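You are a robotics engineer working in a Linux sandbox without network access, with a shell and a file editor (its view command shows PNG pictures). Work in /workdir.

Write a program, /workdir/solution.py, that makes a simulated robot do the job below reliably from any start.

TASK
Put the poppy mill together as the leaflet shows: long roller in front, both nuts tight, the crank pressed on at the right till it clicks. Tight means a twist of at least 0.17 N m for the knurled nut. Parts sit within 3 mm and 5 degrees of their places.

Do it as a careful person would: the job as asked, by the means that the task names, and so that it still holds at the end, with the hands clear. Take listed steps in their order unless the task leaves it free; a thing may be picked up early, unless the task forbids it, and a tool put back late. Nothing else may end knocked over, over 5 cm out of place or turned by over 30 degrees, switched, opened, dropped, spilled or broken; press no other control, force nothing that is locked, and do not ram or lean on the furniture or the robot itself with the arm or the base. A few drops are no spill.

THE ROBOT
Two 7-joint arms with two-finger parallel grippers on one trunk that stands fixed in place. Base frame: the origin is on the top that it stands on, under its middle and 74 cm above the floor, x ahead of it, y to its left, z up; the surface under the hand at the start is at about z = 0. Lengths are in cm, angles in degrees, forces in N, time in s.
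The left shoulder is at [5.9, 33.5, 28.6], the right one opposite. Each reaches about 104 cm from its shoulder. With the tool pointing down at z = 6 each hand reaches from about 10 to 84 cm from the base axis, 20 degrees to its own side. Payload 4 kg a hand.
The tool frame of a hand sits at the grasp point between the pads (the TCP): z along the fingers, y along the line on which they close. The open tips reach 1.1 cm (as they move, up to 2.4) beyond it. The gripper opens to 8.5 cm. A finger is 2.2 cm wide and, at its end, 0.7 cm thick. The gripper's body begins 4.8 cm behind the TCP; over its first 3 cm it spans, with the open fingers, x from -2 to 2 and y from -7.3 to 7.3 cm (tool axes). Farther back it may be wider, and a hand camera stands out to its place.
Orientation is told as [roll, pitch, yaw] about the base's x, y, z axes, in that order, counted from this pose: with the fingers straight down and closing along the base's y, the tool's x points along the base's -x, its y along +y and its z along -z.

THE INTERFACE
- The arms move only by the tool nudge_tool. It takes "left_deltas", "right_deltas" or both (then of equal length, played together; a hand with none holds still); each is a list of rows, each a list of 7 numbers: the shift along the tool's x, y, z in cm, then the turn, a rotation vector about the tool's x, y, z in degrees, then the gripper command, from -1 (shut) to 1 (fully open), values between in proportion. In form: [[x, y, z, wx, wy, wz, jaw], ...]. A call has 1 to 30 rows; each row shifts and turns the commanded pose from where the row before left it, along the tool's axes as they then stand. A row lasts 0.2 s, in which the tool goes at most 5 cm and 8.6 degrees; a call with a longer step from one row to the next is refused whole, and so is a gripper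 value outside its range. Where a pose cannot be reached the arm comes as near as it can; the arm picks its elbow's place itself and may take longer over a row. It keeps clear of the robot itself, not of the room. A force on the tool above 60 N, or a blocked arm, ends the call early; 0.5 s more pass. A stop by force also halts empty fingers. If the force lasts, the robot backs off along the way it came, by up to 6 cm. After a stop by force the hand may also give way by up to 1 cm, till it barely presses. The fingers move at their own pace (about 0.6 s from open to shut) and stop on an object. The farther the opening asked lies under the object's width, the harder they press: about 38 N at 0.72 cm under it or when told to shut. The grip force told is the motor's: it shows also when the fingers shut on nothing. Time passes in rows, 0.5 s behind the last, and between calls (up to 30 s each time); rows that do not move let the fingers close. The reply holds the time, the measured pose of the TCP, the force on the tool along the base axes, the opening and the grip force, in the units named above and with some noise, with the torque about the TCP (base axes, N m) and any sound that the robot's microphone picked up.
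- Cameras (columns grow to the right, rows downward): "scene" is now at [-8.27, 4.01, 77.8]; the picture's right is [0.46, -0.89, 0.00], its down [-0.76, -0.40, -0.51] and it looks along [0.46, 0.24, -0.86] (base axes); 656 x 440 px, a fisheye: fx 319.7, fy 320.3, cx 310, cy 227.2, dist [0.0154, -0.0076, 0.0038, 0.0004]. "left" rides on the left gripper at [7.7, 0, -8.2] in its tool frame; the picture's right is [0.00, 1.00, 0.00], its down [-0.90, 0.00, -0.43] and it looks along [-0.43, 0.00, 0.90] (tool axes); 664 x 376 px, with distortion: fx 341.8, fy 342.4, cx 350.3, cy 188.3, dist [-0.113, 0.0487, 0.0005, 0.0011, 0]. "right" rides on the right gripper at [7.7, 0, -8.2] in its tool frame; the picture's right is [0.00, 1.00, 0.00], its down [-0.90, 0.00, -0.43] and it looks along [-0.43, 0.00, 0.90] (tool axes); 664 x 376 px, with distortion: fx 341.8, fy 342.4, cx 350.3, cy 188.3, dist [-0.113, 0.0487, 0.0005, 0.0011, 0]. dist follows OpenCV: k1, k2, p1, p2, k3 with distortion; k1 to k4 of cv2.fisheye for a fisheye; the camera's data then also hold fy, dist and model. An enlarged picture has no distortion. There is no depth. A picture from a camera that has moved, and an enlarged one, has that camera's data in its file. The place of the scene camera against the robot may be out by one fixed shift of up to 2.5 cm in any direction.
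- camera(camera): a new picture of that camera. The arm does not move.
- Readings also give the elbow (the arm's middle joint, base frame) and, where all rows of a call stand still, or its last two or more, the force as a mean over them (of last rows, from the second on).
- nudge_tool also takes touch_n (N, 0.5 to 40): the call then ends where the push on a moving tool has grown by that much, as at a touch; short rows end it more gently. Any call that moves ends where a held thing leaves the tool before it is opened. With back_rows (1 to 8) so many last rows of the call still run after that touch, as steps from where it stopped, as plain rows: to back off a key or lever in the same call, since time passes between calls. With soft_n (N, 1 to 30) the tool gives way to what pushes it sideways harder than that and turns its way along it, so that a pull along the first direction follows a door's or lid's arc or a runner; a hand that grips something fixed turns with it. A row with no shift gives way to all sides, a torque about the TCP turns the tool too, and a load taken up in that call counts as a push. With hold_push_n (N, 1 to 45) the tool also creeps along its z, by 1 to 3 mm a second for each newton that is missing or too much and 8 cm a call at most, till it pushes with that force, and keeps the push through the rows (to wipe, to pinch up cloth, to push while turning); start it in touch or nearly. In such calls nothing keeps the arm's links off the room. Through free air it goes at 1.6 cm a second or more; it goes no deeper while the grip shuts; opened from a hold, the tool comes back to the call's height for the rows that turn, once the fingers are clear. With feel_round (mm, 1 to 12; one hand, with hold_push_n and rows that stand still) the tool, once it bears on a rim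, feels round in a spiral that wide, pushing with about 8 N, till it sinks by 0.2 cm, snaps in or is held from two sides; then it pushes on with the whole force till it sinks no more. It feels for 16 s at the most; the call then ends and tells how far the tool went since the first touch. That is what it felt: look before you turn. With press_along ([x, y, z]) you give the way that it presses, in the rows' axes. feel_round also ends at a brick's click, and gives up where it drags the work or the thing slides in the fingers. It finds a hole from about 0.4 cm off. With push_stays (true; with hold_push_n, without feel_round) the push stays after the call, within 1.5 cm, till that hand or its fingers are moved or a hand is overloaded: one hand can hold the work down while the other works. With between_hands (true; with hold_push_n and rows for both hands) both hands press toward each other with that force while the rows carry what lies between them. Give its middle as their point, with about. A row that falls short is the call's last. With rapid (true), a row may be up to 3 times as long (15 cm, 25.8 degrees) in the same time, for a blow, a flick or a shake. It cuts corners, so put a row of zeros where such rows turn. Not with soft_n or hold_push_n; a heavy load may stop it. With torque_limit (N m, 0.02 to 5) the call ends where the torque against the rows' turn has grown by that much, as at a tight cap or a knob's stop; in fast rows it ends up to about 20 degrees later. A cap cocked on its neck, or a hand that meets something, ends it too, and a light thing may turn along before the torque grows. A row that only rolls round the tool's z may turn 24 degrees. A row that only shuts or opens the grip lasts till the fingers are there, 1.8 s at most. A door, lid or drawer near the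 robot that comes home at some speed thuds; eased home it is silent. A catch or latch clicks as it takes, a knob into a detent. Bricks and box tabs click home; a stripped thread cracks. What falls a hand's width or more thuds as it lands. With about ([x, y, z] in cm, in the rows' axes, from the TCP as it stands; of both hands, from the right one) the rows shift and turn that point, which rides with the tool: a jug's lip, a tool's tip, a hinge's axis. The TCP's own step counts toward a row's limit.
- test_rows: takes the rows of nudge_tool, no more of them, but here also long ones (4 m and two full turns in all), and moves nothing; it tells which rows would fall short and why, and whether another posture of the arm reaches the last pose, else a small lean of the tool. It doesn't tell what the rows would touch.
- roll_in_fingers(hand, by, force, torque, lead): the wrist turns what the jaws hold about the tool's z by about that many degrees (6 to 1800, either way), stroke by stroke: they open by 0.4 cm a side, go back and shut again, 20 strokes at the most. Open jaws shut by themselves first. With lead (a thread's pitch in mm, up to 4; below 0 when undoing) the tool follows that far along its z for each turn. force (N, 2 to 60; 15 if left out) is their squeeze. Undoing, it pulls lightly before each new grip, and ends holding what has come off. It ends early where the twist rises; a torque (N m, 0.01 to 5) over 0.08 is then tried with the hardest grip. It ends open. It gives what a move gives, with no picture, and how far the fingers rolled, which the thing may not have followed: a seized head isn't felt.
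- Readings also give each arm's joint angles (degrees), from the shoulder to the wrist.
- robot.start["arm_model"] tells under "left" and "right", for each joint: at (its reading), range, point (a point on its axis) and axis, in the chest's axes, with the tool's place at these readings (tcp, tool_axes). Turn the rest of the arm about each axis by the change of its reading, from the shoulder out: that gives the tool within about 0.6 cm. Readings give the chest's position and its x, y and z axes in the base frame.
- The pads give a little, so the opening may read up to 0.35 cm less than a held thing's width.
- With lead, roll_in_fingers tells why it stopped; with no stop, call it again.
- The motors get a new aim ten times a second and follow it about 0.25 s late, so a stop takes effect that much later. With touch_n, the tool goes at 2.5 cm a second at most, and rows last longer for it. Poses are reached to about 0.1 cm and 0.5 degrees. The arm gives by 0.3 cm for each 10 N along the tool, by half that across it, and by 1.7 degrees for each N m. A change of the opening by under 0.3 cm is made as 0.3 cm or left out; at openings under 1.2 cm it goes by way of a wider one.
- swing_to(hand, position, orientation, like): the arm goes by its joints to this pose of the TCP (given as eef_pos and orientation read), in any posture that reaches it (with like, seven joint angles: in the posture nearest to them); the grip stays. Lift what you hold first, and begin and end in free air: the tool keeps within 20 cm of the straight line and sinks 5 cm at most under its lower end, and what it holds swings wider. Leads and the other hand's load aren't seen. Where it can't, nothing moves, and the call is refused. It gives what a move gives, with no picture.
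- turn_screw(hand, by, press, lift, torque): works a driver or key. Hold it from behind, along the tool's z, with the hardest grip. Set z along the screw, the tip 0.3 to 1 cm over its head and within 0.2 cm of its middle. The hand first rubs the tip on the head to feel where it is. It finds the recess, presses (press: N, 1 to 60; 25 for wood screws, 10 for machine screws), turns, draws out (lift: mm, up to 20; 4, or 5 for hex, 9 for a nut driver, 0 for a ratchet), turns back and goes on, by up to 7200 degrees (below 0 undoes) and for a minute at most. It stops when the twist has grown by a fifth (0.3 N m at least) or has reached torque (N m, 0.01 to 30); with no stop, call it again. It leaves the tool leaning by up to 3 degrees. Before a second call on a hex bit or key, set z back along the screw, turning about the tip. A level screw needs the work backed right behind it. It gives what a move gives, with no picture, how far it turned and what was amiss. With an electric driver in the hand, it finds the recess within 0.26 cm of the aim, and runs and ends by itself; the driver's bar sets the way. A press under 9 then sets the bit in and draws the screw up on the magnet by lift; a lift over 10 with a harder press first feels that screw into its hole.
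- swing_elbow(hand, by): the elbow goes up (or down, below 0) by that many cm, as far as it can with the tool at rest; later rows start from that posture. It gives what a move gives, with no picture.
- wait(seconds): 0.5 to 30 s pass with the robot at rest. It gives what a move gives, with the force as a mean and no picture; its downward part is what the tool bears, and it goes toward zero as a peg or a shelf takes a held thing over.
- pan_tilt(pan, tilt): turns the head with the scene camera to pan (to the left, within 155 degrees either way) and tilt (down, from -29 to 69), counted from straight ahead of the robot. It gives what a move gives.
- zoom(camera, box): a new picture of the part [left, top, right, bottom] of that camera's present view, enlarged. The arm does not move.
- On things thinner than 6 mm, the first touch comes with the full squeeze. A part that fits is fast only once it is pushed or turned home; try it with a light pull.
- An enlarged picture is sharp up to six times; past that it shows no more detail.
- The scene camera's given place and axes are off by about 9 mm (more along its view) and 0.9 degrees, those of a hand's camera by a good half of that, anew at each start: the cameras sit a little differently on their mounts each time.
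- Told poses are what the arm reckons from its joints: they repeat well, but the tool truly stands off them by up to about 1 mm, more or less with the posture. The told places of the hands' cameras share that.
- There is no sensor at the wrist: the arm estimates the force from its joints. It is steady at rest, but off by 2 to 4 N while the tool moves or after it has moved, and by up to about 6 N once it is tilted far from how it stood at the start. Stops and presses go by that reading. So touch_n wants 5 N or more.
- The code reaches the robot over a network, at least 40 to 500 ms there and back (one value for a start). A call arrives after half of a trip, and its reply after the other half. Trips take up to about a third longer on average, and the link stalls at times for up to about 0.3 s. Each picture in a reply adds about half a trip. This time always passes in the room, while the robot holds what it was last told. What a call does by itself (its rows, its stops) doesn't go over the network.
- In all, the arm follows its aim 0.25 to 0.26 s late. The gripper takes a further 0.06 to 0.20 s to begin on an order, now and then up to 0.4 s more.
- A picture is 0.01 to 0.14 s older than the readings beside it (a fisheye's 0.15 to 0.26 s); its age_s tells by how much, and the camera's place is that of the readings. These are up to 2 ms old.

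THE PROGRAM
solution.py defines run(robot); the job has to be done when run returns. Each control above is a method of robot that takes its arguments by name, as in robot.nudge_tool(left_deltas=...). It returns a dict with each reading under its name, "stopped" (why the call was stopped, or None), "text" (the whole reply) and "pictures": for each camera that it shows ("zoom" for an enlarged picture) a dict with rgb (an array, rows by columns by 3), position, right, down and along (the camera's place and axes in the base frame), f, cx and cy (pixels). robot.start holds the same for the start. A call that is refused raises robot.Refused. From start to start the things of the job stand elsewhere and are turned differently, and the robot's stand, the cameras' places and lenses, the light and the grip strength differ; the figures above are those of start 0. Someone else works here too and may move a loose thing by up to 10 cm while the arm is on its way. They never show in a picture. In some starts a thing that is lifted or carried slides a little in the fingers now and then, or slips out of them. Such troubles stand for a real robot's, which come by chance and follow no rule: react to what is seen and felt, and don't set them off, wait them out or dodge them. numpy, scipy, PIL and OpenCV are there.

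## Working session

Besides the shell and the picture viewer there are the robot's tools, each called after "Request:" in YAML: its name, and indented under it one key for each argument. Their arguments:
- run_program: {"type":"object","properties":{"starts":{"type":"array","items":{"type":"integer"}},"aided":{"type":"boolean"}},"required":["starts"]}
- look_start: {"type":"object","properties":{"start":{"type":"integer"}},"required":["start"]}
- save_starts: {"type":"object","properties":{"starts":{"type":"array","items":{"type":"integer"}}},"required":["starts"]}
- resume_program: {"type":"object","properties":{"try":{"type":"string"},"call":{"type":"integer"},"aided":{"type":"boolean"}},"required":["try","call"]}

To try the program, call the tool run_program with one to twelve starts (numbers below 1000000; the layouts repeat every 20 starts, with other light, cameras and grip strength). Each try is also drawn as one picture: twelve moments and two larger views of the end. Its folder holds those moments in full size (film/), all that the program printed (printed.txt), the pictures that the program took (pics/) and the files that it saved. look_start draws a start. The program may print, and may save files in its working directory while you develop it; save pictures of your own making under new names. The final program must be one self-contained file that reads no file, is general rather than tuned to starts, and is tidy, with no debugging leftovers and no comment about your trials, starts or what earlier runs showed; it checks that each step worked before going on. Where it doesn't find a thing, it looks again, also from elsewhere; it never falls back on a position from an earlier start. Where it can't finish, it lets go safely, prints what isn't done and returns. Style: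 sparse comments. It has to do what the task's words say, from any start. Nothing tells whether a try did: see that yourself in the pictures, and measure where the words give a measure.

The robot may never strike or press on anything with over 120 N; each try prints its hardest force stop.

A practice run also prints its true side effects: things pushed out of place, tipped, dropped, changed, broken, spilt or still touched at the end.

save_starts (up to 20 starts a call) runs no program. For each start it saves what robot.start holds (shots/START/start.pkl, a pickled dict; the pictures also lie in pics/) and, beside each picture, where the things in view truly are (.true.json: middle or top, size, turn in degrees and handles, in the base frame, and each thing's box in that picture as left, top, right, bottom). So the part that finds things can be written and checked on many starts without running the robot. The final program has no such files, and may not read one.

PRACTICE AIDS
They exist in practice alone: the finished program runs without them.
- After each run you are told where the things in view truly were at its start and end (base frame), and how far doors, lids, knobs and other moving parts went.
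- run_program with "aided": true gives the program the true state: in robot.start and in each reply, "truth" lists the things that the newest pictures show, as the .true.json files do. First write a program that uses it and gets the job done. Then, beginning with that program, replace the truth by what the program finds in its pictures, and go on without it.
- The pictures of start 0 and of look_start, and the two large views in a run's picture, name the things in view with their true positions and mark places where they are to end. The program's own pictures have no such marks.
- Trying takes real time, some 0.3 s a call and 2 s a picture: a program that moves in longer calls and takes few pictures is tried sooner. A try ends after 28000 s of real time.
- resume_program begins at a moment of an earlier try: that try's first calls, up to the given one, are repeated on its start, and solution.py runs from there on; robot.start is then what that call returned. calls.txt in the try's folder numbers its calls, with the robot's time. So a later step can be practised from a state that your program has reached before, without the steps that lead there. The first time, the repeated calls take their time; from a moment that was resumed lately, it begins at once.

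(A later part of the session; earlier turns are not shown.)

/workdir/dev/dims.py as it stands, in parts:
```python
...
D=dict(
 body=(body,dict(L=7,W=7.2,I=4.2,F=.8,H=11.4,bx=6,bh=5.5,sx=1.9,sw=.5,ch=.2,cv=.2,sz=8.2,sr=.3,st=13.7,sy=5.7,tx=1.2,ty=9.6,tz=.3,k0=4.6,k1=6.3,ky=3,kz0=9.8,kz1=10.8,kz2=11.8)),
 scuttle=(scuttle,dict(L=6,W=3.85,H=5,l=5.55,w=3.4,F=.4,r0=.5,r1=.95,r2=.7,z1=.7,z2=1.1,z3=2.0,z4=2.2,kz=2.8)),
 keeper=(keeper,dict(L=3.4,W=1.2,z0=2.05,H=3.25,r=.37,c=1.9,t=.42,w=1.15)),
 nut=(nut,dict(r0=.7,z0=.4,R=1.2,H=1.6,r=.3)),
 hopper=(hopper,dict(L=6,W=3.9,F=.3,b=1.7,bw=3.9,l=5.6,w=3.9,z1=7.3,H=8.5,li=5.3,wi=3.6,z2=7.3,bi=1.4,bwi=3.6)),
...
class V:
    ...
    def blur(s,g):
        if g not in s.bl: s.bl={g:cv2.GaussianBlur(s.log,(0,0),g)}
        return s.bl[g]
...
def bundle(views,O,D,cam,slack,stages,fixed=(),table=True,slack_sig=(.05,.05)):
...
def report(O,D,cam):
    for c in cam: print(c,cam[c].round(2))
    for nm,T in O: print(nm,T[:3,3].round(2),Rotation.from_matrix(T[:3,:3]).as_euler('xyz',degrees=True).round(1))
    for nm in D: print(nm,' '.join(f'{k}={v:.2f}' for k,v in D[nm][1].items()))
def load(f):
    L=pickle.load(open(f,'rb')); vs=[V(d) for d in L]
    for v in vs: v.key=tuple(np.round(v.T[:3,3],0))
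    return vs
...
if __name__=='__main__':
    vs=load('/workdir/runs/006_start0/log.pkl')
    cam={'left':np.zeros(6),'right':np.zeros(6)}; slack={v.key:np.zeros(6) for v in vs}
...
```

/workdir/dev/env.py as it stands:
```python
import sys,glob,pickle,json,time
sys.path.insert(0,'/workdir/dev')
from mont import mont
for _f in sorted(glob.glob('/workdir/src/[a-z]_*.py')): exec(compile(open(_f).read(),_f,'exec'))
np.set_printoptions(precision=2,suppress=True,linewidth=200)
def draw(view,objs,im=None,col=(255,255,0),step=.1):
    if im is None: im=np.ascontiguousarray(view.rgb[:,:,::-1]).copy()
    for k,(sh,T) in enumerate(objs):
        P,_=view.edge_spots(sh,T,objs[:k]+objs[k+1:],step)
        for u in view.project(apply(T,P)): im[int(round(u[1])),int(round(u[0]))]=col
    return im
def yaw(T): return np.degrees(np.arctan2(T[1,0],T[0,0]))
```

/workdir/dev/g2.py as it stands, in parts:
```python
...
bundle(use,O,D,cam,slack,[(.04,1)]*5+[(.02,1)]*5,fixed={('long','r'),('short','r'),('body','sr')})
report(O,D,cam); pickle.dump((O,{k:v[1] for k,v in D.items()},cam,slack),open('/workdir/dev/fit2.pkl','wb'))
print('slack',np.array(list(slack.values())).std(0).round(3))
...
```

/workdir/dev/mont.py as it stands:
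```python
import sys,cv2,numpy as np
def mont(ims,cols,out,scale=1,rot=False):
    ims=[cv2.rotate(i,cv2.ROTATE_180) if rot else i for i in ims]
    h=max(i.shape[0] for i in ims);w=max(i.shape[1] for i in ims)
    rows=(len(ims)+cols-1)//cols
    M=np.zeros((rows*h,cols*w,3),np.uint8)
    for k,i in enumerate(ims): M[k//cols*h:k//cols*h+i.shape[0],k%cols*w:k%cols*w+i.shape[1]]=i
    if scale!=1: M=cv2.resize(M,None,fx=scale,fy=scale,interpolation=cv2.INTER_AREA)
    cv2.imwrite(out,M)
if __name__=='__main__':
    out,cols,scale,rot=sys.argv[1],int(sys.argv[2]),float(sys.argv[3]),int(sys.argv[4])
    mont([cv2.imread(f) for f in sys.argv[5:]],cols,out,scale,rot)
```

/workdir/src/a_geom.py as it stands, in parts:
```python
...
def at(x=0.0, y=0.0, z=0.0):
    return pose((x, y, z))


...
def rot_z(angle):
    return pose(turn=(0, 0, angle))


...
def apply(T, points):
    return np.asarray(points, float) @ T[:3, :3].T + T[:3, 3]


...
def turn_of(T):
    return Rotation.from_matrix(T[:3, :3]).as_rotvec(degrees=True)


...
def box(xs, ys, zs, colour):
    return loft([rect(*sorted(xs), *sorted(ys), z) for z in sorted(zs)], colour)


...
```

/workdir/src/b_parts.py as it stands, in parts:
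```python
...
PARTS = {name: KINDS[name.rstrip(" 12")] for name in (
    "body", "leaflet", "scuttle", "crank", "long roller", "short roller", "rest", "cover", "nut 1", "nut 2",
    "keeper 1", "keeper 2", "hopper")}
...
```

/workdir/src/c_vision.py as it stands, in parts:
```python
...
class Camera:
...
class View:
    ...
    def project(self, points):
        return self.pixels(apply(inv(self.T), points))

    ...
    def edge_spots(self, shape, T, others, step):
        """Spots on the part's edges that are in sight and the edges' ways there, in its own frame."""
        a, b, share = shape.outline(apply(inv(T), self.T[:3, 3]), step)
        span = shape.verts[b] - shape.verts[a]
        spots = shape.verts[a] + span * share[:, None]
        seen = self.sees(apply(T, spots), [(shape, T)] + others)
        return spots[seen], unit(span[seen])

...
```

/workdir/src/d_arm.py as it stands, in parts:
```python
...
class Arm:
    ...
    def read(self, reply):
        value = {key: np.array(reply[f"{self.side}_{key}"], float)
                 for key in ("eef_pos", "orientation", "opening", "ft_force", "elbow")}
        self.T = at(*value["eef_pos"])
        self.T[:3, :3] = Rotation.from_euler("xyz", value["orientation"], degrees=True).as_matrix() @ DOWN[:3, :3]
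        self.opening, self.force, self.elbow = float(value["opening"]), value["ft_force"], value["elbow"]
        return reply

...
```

View /tmp/m.png

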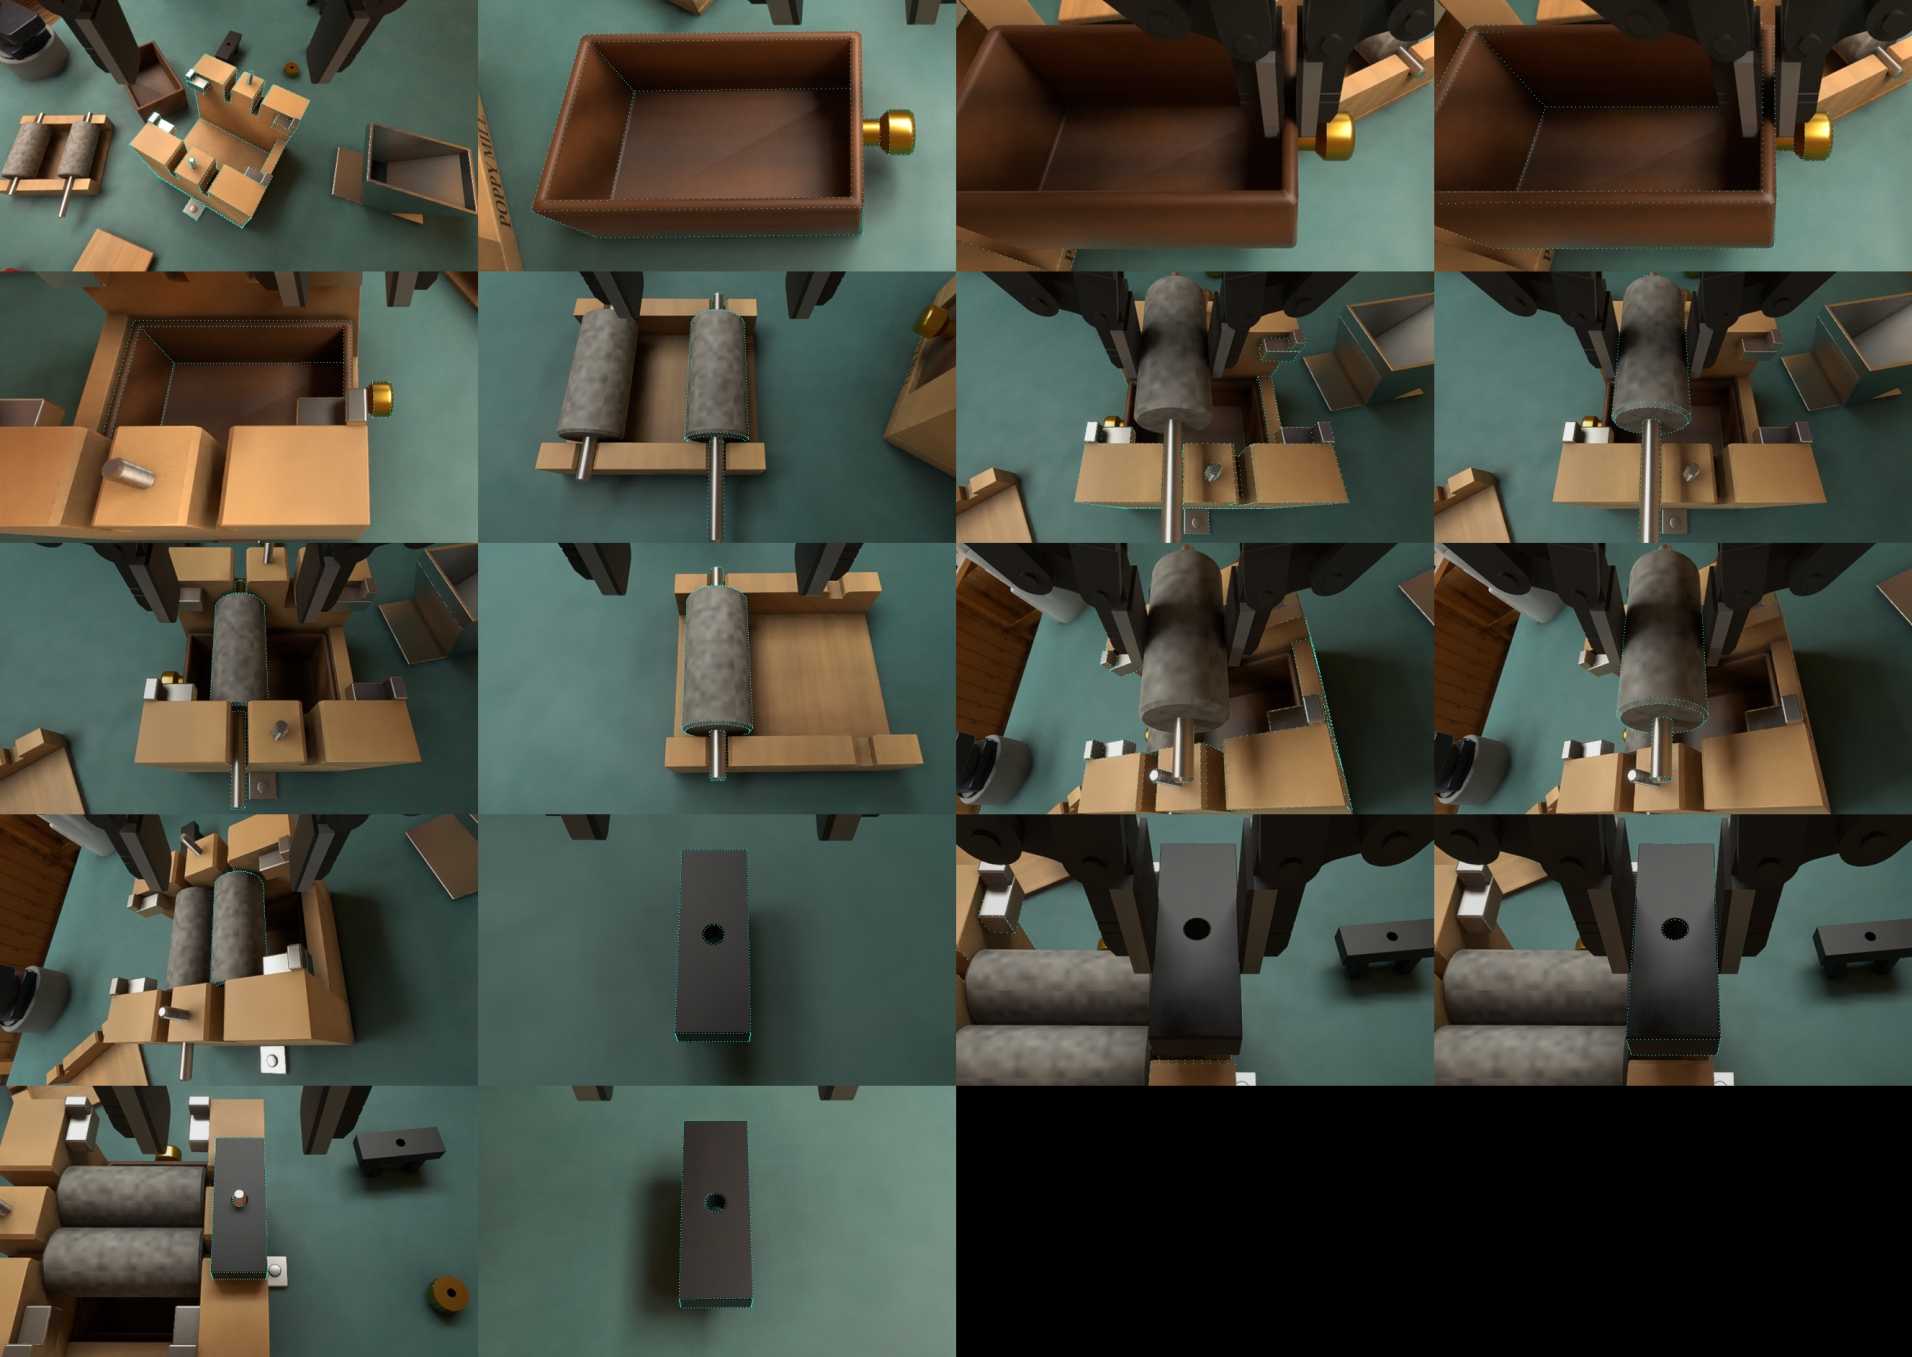

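```bash
cd /workdir; cat >> dev/env.py <<'E'
def views(run):
    out=[]
    for d in pickle.load(open(f'/workdir/runs/{run}/views.pkl','rb')):
        cam=Camera(d['side'],[.5]*6); cam.fix.T=d['fix']; cam.table=d['table']; T=d['told']
        v=View(dict(rgb=cv2.imdecode(d['rgb'],1),f=d['f'],cx=d['centre'][0],cy=d['centre'][1],position=T[:3,3],right=T[:3,0],down=T[:3,1],along=T[:3,2]),cam,d['tool'])
        v.d=d; out.append(v)
    return {v.d['n']:v for v in out}
def six(T): return np.r_[T[:3,3],turn_of(T)]
def big(view,objs,box=None,k=3,step=.05,hiders=()):
    im=cv2.resize(np.ascontiguousarray(view.rgb[:,:,::-1]),None,fx=k,fy=k,interpolation=cv2.INTER_CUBIC)
    for sh,T in objs:
        P,_=view.edge_spots(sh,T,list(hiders),step)
        for u in (view.project(apply(T,P))+.5)*k-.5: im[int(round(u[1])),int(round(u[0]))]=(255,255,0)
    im=im[::-1,::-1]
    if box: im=im[box[1]*k:box[3]*k,box[0]*k:box[2]*k]
    return np.ascontiguousarray(im)
E
cat > /tmp/v.py <<'E'
exec(open('/workdir/dev/env.py').read())
V=views('013_start0')
v=V[75]; a=big(v,[(PARTS['long roller'].shape,v.tool@v.d['hold'])],(220,0,380,377),3,.15)
v=V[65]; b=big(v,[(PARTS['long roller'].shape,at(21.88,-9.8,2.78)@rot_z(31))],(250,0,410,377),3,.15)
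v=V[95]; c=big(v,[(PARTS['short roller'].shape,v.tool@v.d['hold'])],(230,0,390,377),3,.15)
mont([a,b,c],3,'/tmp/m.png')
E
python3 /tmp/v.py
```

```text
(no output)
```

View /tmp/m.png

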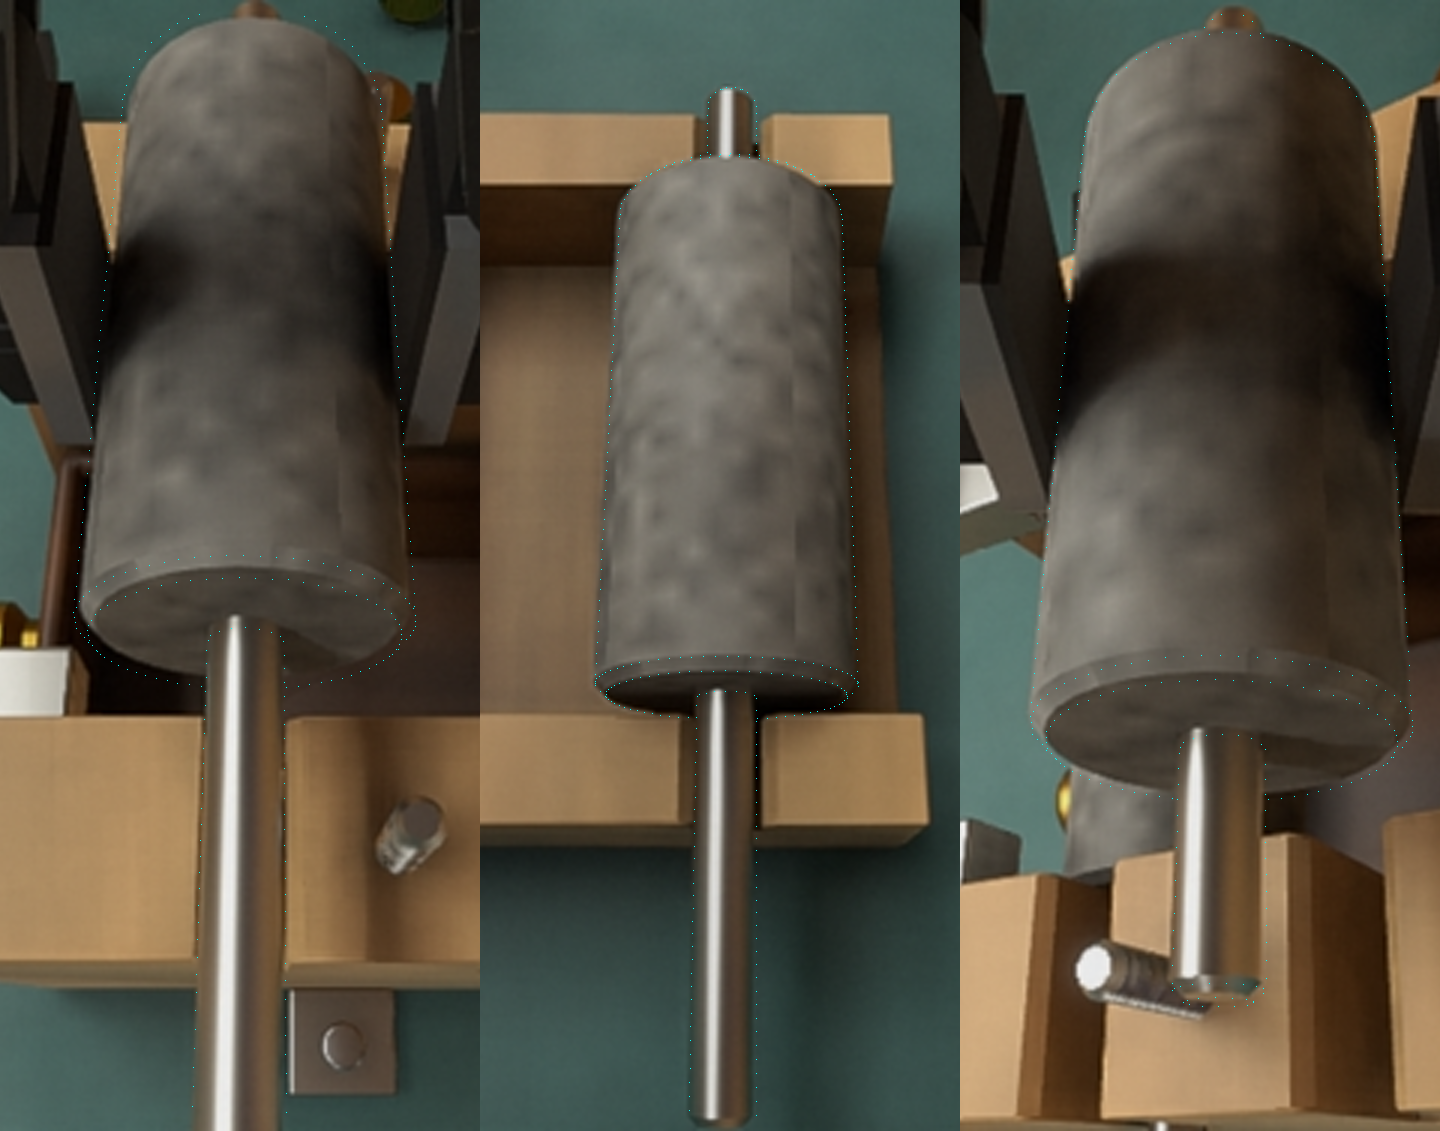

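```bash
cd /workdir; cat dev/g1.py; cat > dev/g5.py <<'E'
import sys; sys.path.insert(0,'/workdir/dev')
import dims; from dims import *
mode,off=sys.argv[1],float(sys.argv[2])
def peaks2(v,uv,nrm,sig):
    st=max(.5,sig/4); K=int(np.ceil(3*sig/st))+2; o=np.arange(-K,K+1)*st
    im=v.blur(round(max(.7,sig/5),1)); tan=nrm[:,::-1]*[1,-1]; prof=0
    for k in (-2,0,2):
        g=(uv+tan*k)[:,None]+o[None,:,None]*nrm[:,None]
        prof=prof+cv2.remap(im,g[...,0].astype(np.float32),g[...,1].astype(np.float32),cv2.INTER_LINEAR,borderMode=cv2.BORDER_REPLICATE)/3
    d=(prof[:,2:]-prof[:,:-2])/(2*st)*max(1,sig/5); g=np.linalg.norm(d,axis=2)
    s=np.linalg.norm(d/prof[:,1:-1],axis=2)[:,1:-1]/GAM
    l,c,r=g[:,:-2],g[:,1:-1],g[:,2:]
    pk=(c>l)&(c>=r); pos=o[2:-2]+st*np.where(pk,.5*(l-r)/np.minimum(l-2*c+r,-1e-9),0)
    return pos,pk*s**2/(s**2+.05**2)*np.sqrt(s)
vs=load('/workdir/runs/006_start0/log.pkl')
GAM={'log':0,'raw':1,'lin':2.2}[mode]
for v in vs:
    v.K=(v.K[0],v.K[1],v.K[2]+off,v.K[3]+off)
    if GAM: v.log=((v.rgb.astype(np.float32)+12)/100)**GAM
if GAM: dims.peaks=peaks2
O,dd,cam,slack=pickle.load(open('/workdir/dev/fit2.pkl','rb'))
for k in D: D[k][1].update(dd[k])
use=[v for i,v in enumerate(vs) if i not in (3,65) and (v.d['zoom'] is not None)]
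bundle(use,O,D,cam,slack,[(.06,1)]*2+[(.03,1)]*5)
report(O,D,cam); pickle.dump((O,{k:v[1] for k,v in D.items()},cam,slack),open(f'/workdir/dev/fit_{mode}{off}.pkl','wb'))
E
export OMP_NUM_THREADS=1 OPENBLAS_NUM_THREADS=1
(python3 dev/g5.py log 0 > /tmp/1.txt; python3 dev/g5.py lin 0 > /tmp/3.txt; python3 dev/g5.py raw 0.5 > /tmp/5.txt) & (python3 dev/g5.py raw 0 > /tmp/2.txt; python3 dev/g5.py raw -0.5 > /tmp/4.txt); wait; for i in 1 2 3 4 5; do echo == $i; sed -n 7,9p /tmp/$i.txt; done; for i in 1 2 3; do echo; tail -9 /tmp/$i.txt; done
```

```text
from dims import *
vs=load('/workdir/runs/007_start0/log.pkl')
O,dd,cam,_=pickle.load(open('fit1.pkl','rb'))
ims=[]
for i,ax in ((10,0),(14,1),(15,1)):
    v=vs[i]; C=v.T@pose(cam['right'][:3],cam['right'][3:]); p,R=v.d['other']; T=np.eye(4); T[:3,:3]=R; T[:3,3]=p
    im=cv2.resize(v.rgb[:,:,::-1],None,fx=3,fy=3,interpolation=cv2.INTER_CUBIC); im=(255*(im/255.)**.6).astype(np.uint8)
    im=np.ascontiguousarray(im[::-1,::-1]); h,w=im.shape[:2]
    for a in range(-10,11,2):
        for z in range(-22,5,2):
            P=np.zeros(3);P[ax]=a;P[2]=z
            u=v.px(apply(inv(C)@T,[P]))[0]*3+1; u=(int(w-1-u[0]),int(h-1-u[1]))
            cv2.circle(im,u,2,(0,255,255) if a and z else (0,0,255),-1)
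            if a==-10: cv2.putText(im,str(z),u,0,.5,(255,0,0),1)
            if z==4: cv2.putText(im,str(a),u,0,.5,(255,0,0),1)
    ims.append(im[:950,680:1340])
cv2.imwrite('/tmp/m.png',np.hstack(ims))
# pad corners in the tool frame, on the plane x=1.1
v=vs[7]; im=cv2.resize(v.rgb[::-1,::-1,::-1][:260,100:560],None,fx=3,fy=3,interpolation=cv2.INTER_CUBIC)
v=vs[1]; im2=cv2.resize(v.rgb[::-1,::-1,::-1][:260,:230],None,fx=3,fy=3,interpolation=cv2.INTER_CUBIC)
cv2.imwrite('/tmp/m2.png',(255*(np.hstack([im2,im])/255.)**.6).astype(np.uint8))
== 1
0.03 rms 0.0207
left [-0.33  0.25  0.07  0.4  -0.1  -0.12]
right [-0.09 -0.33  0.22 -0.29  0.11  0.13]
== 2
0.03 rms 0.0209
left [-0.33  0.24  0.07  0.39 -0.1  -0.12]
right [-0.09 -0.34  0.22 -0.31  0.1   0.13]
== 3
0.03 rms 0.0223
left [-0.34  0.23  0.08  0.37 -0.09 -0.14]
right [-0.1  -0.34  0.23 -0.32  0.11  0.11]
== 4
0.03 rms 0.0209
left [-0.33  0.24  0.07  0.42 -0.13 -0.12]
right [-0.09 -0.34  0.22 -0.28  0.07  0.13]
== 5
0.03 rms 0.0208
left [-0.33  0.24  0.07  0.35 -0.08 -0.12]
right [-0.09 -0.34  0.22 -0.34  0.13  0.13]

scuttle L=5.93 W=3.76 H=4.90 l=5.51 w=3.41 F=0.43 r0=0.56 r1=0.95 r2=0.78 z1=0.76 z2=1.14 z3=2.13 z4=2.21 kz=2.77
keeper L=3.37 W=1.19 z0=2.04 H=3.20 r=0.35 c=1.86 t=0.39 w=1.19
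nut r0=0.59 z0=0.42 R=1.25 H=1.52 r=0.33
hopper L=5.92 W=3.88 F=0.39 b=1.56 bw=3.88 l=5.59 w=3.88 z1=7.28 H=8.43 li=5.29 wi=3.58 z2=7.25 bi=1.28 bwi=3.56
cover L=5.80 W=4.11 z0=0.80 z1=1.23 r0=0.81 R=1.09 z2=1.94 z3=3.15 r1=0.80 H=3.48
crank rb=0.42 R=1.08 H=2.19 a0=0.89 L=7.54 w=0.77 z0=0.03 z1=0.53 r0=0.57 r=0.99 r1=0.66 h1=1.50 h2=5.53 h3=5.79 c=6.69
long R=1.80 c=0.16 L=3.89 r=0.39 e1=6.19 e2=9.00
short R=1.80 c=0.13 L=3.90 r=0.38 e1=6.17 e2=6.20
rest L=6.20 W=5.60 I=4.20 F=0.46 H=3.14 sx=3.60 sw=0.44 ch=0.20 sz=2.75

scuttle L=5.93 W=3.75 H=4.93 l=5.53 w=3.43 F=0.35 r0=0.57 r1=0.97 r2=0.77 z1=0.75 z2=1.14 z3=2.13 z4=2.22 kz=2.78
keeper L=3.37 W=1.19 z0=2.04 H=3.21 r=0.36 c=1.86 t=0.39 w=1.19
nut r0=0.58 z0=0.42 R=1.26 H=1.53 r=0.33
hopper L=5.91 W=3.87 F=0.40 b=1.56 bw=3.88 l=5.58 w=3.88 z1=7.27 H=8.44 li=5.29 wi=3.58 z2=7.25 bi=1.28 bwi=3.56
cover L=5.79 W=4.10 z0=0.82 z1=1.25 r0=0.81 R=1.09 z2=1.96 z3=3.16 r1=0.80 H=3.49
crank rb=0.43 R=1.09 H=2.19 a0=0.93 L=7.54 w=0.81 z0=0.04 z1=0.52 r0=0.57 r=0.99 r1=0.66 h1=1.51 h2=5.53 h3=5.78 c=6.69
long R=1.79 c=0.15 L=3.89 r=0.39 e1=6.19 e2=9.00
short R=1.80 c=0.13 L=3.89 r=0.39 e1=6.17 e2=6.20
rest L=6.20 W=5.60 I=4.21 F=0.45 H=3.14 sx=3.61 sw=0.46 ch=0.19 sz=2.74

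scuttle L=5.92 W=3.75 H=4.95 l=5.55 w=3.44 F=0.32 r0=0.58 r1=0.97 r2=0.77 z1=0.74 z2=1.14 z3=2.13 z4=2.23 kz=2.78
keeper L=3.37 W=1.19 z0=2.04 H=3.21 r=0.36 c=1.86 t=0.39 w=1.19
nut r0=0.57 z0=0.42 R=1.26 H=1.53 r=0.34
hopper L=5.91 W=3.86 F=0.41 b=1.56 bw=3.89 l=5.58 w=3.87 z1=7.26 H=8.44 li=5.29 wi=3.58 z2=7.25 bi=1.29 bwi=3.55
cover L=5.77 W=4.08 z0=0.84 z1=1.28 r0=0.82 R=1.09 z2=1.98 z3=3.19 r1=0.80 H=3.51
crank rb=0.43 R=1.09 H=2.18 a0=0.93 L=7.54 w=0.82 z0=0.04 z1=0.51 r0=0.58 r=0.98 r1=0.67 h1=1.52 h2=5.51 h3=5.77 c=6.68
long R=1.79 c=0.15 L=3.88 r=0.39 e1=6.19 e2=8.99
short R=1.79 c=0.14 L=3.89 r=0.38 e1=6.18 e2=6.19
rest L=6.19 W=5.59 I=4.21 F=0.45 H=3.14 sx=3.61 sw=0.47 ch=0.19 sz=2.74
```

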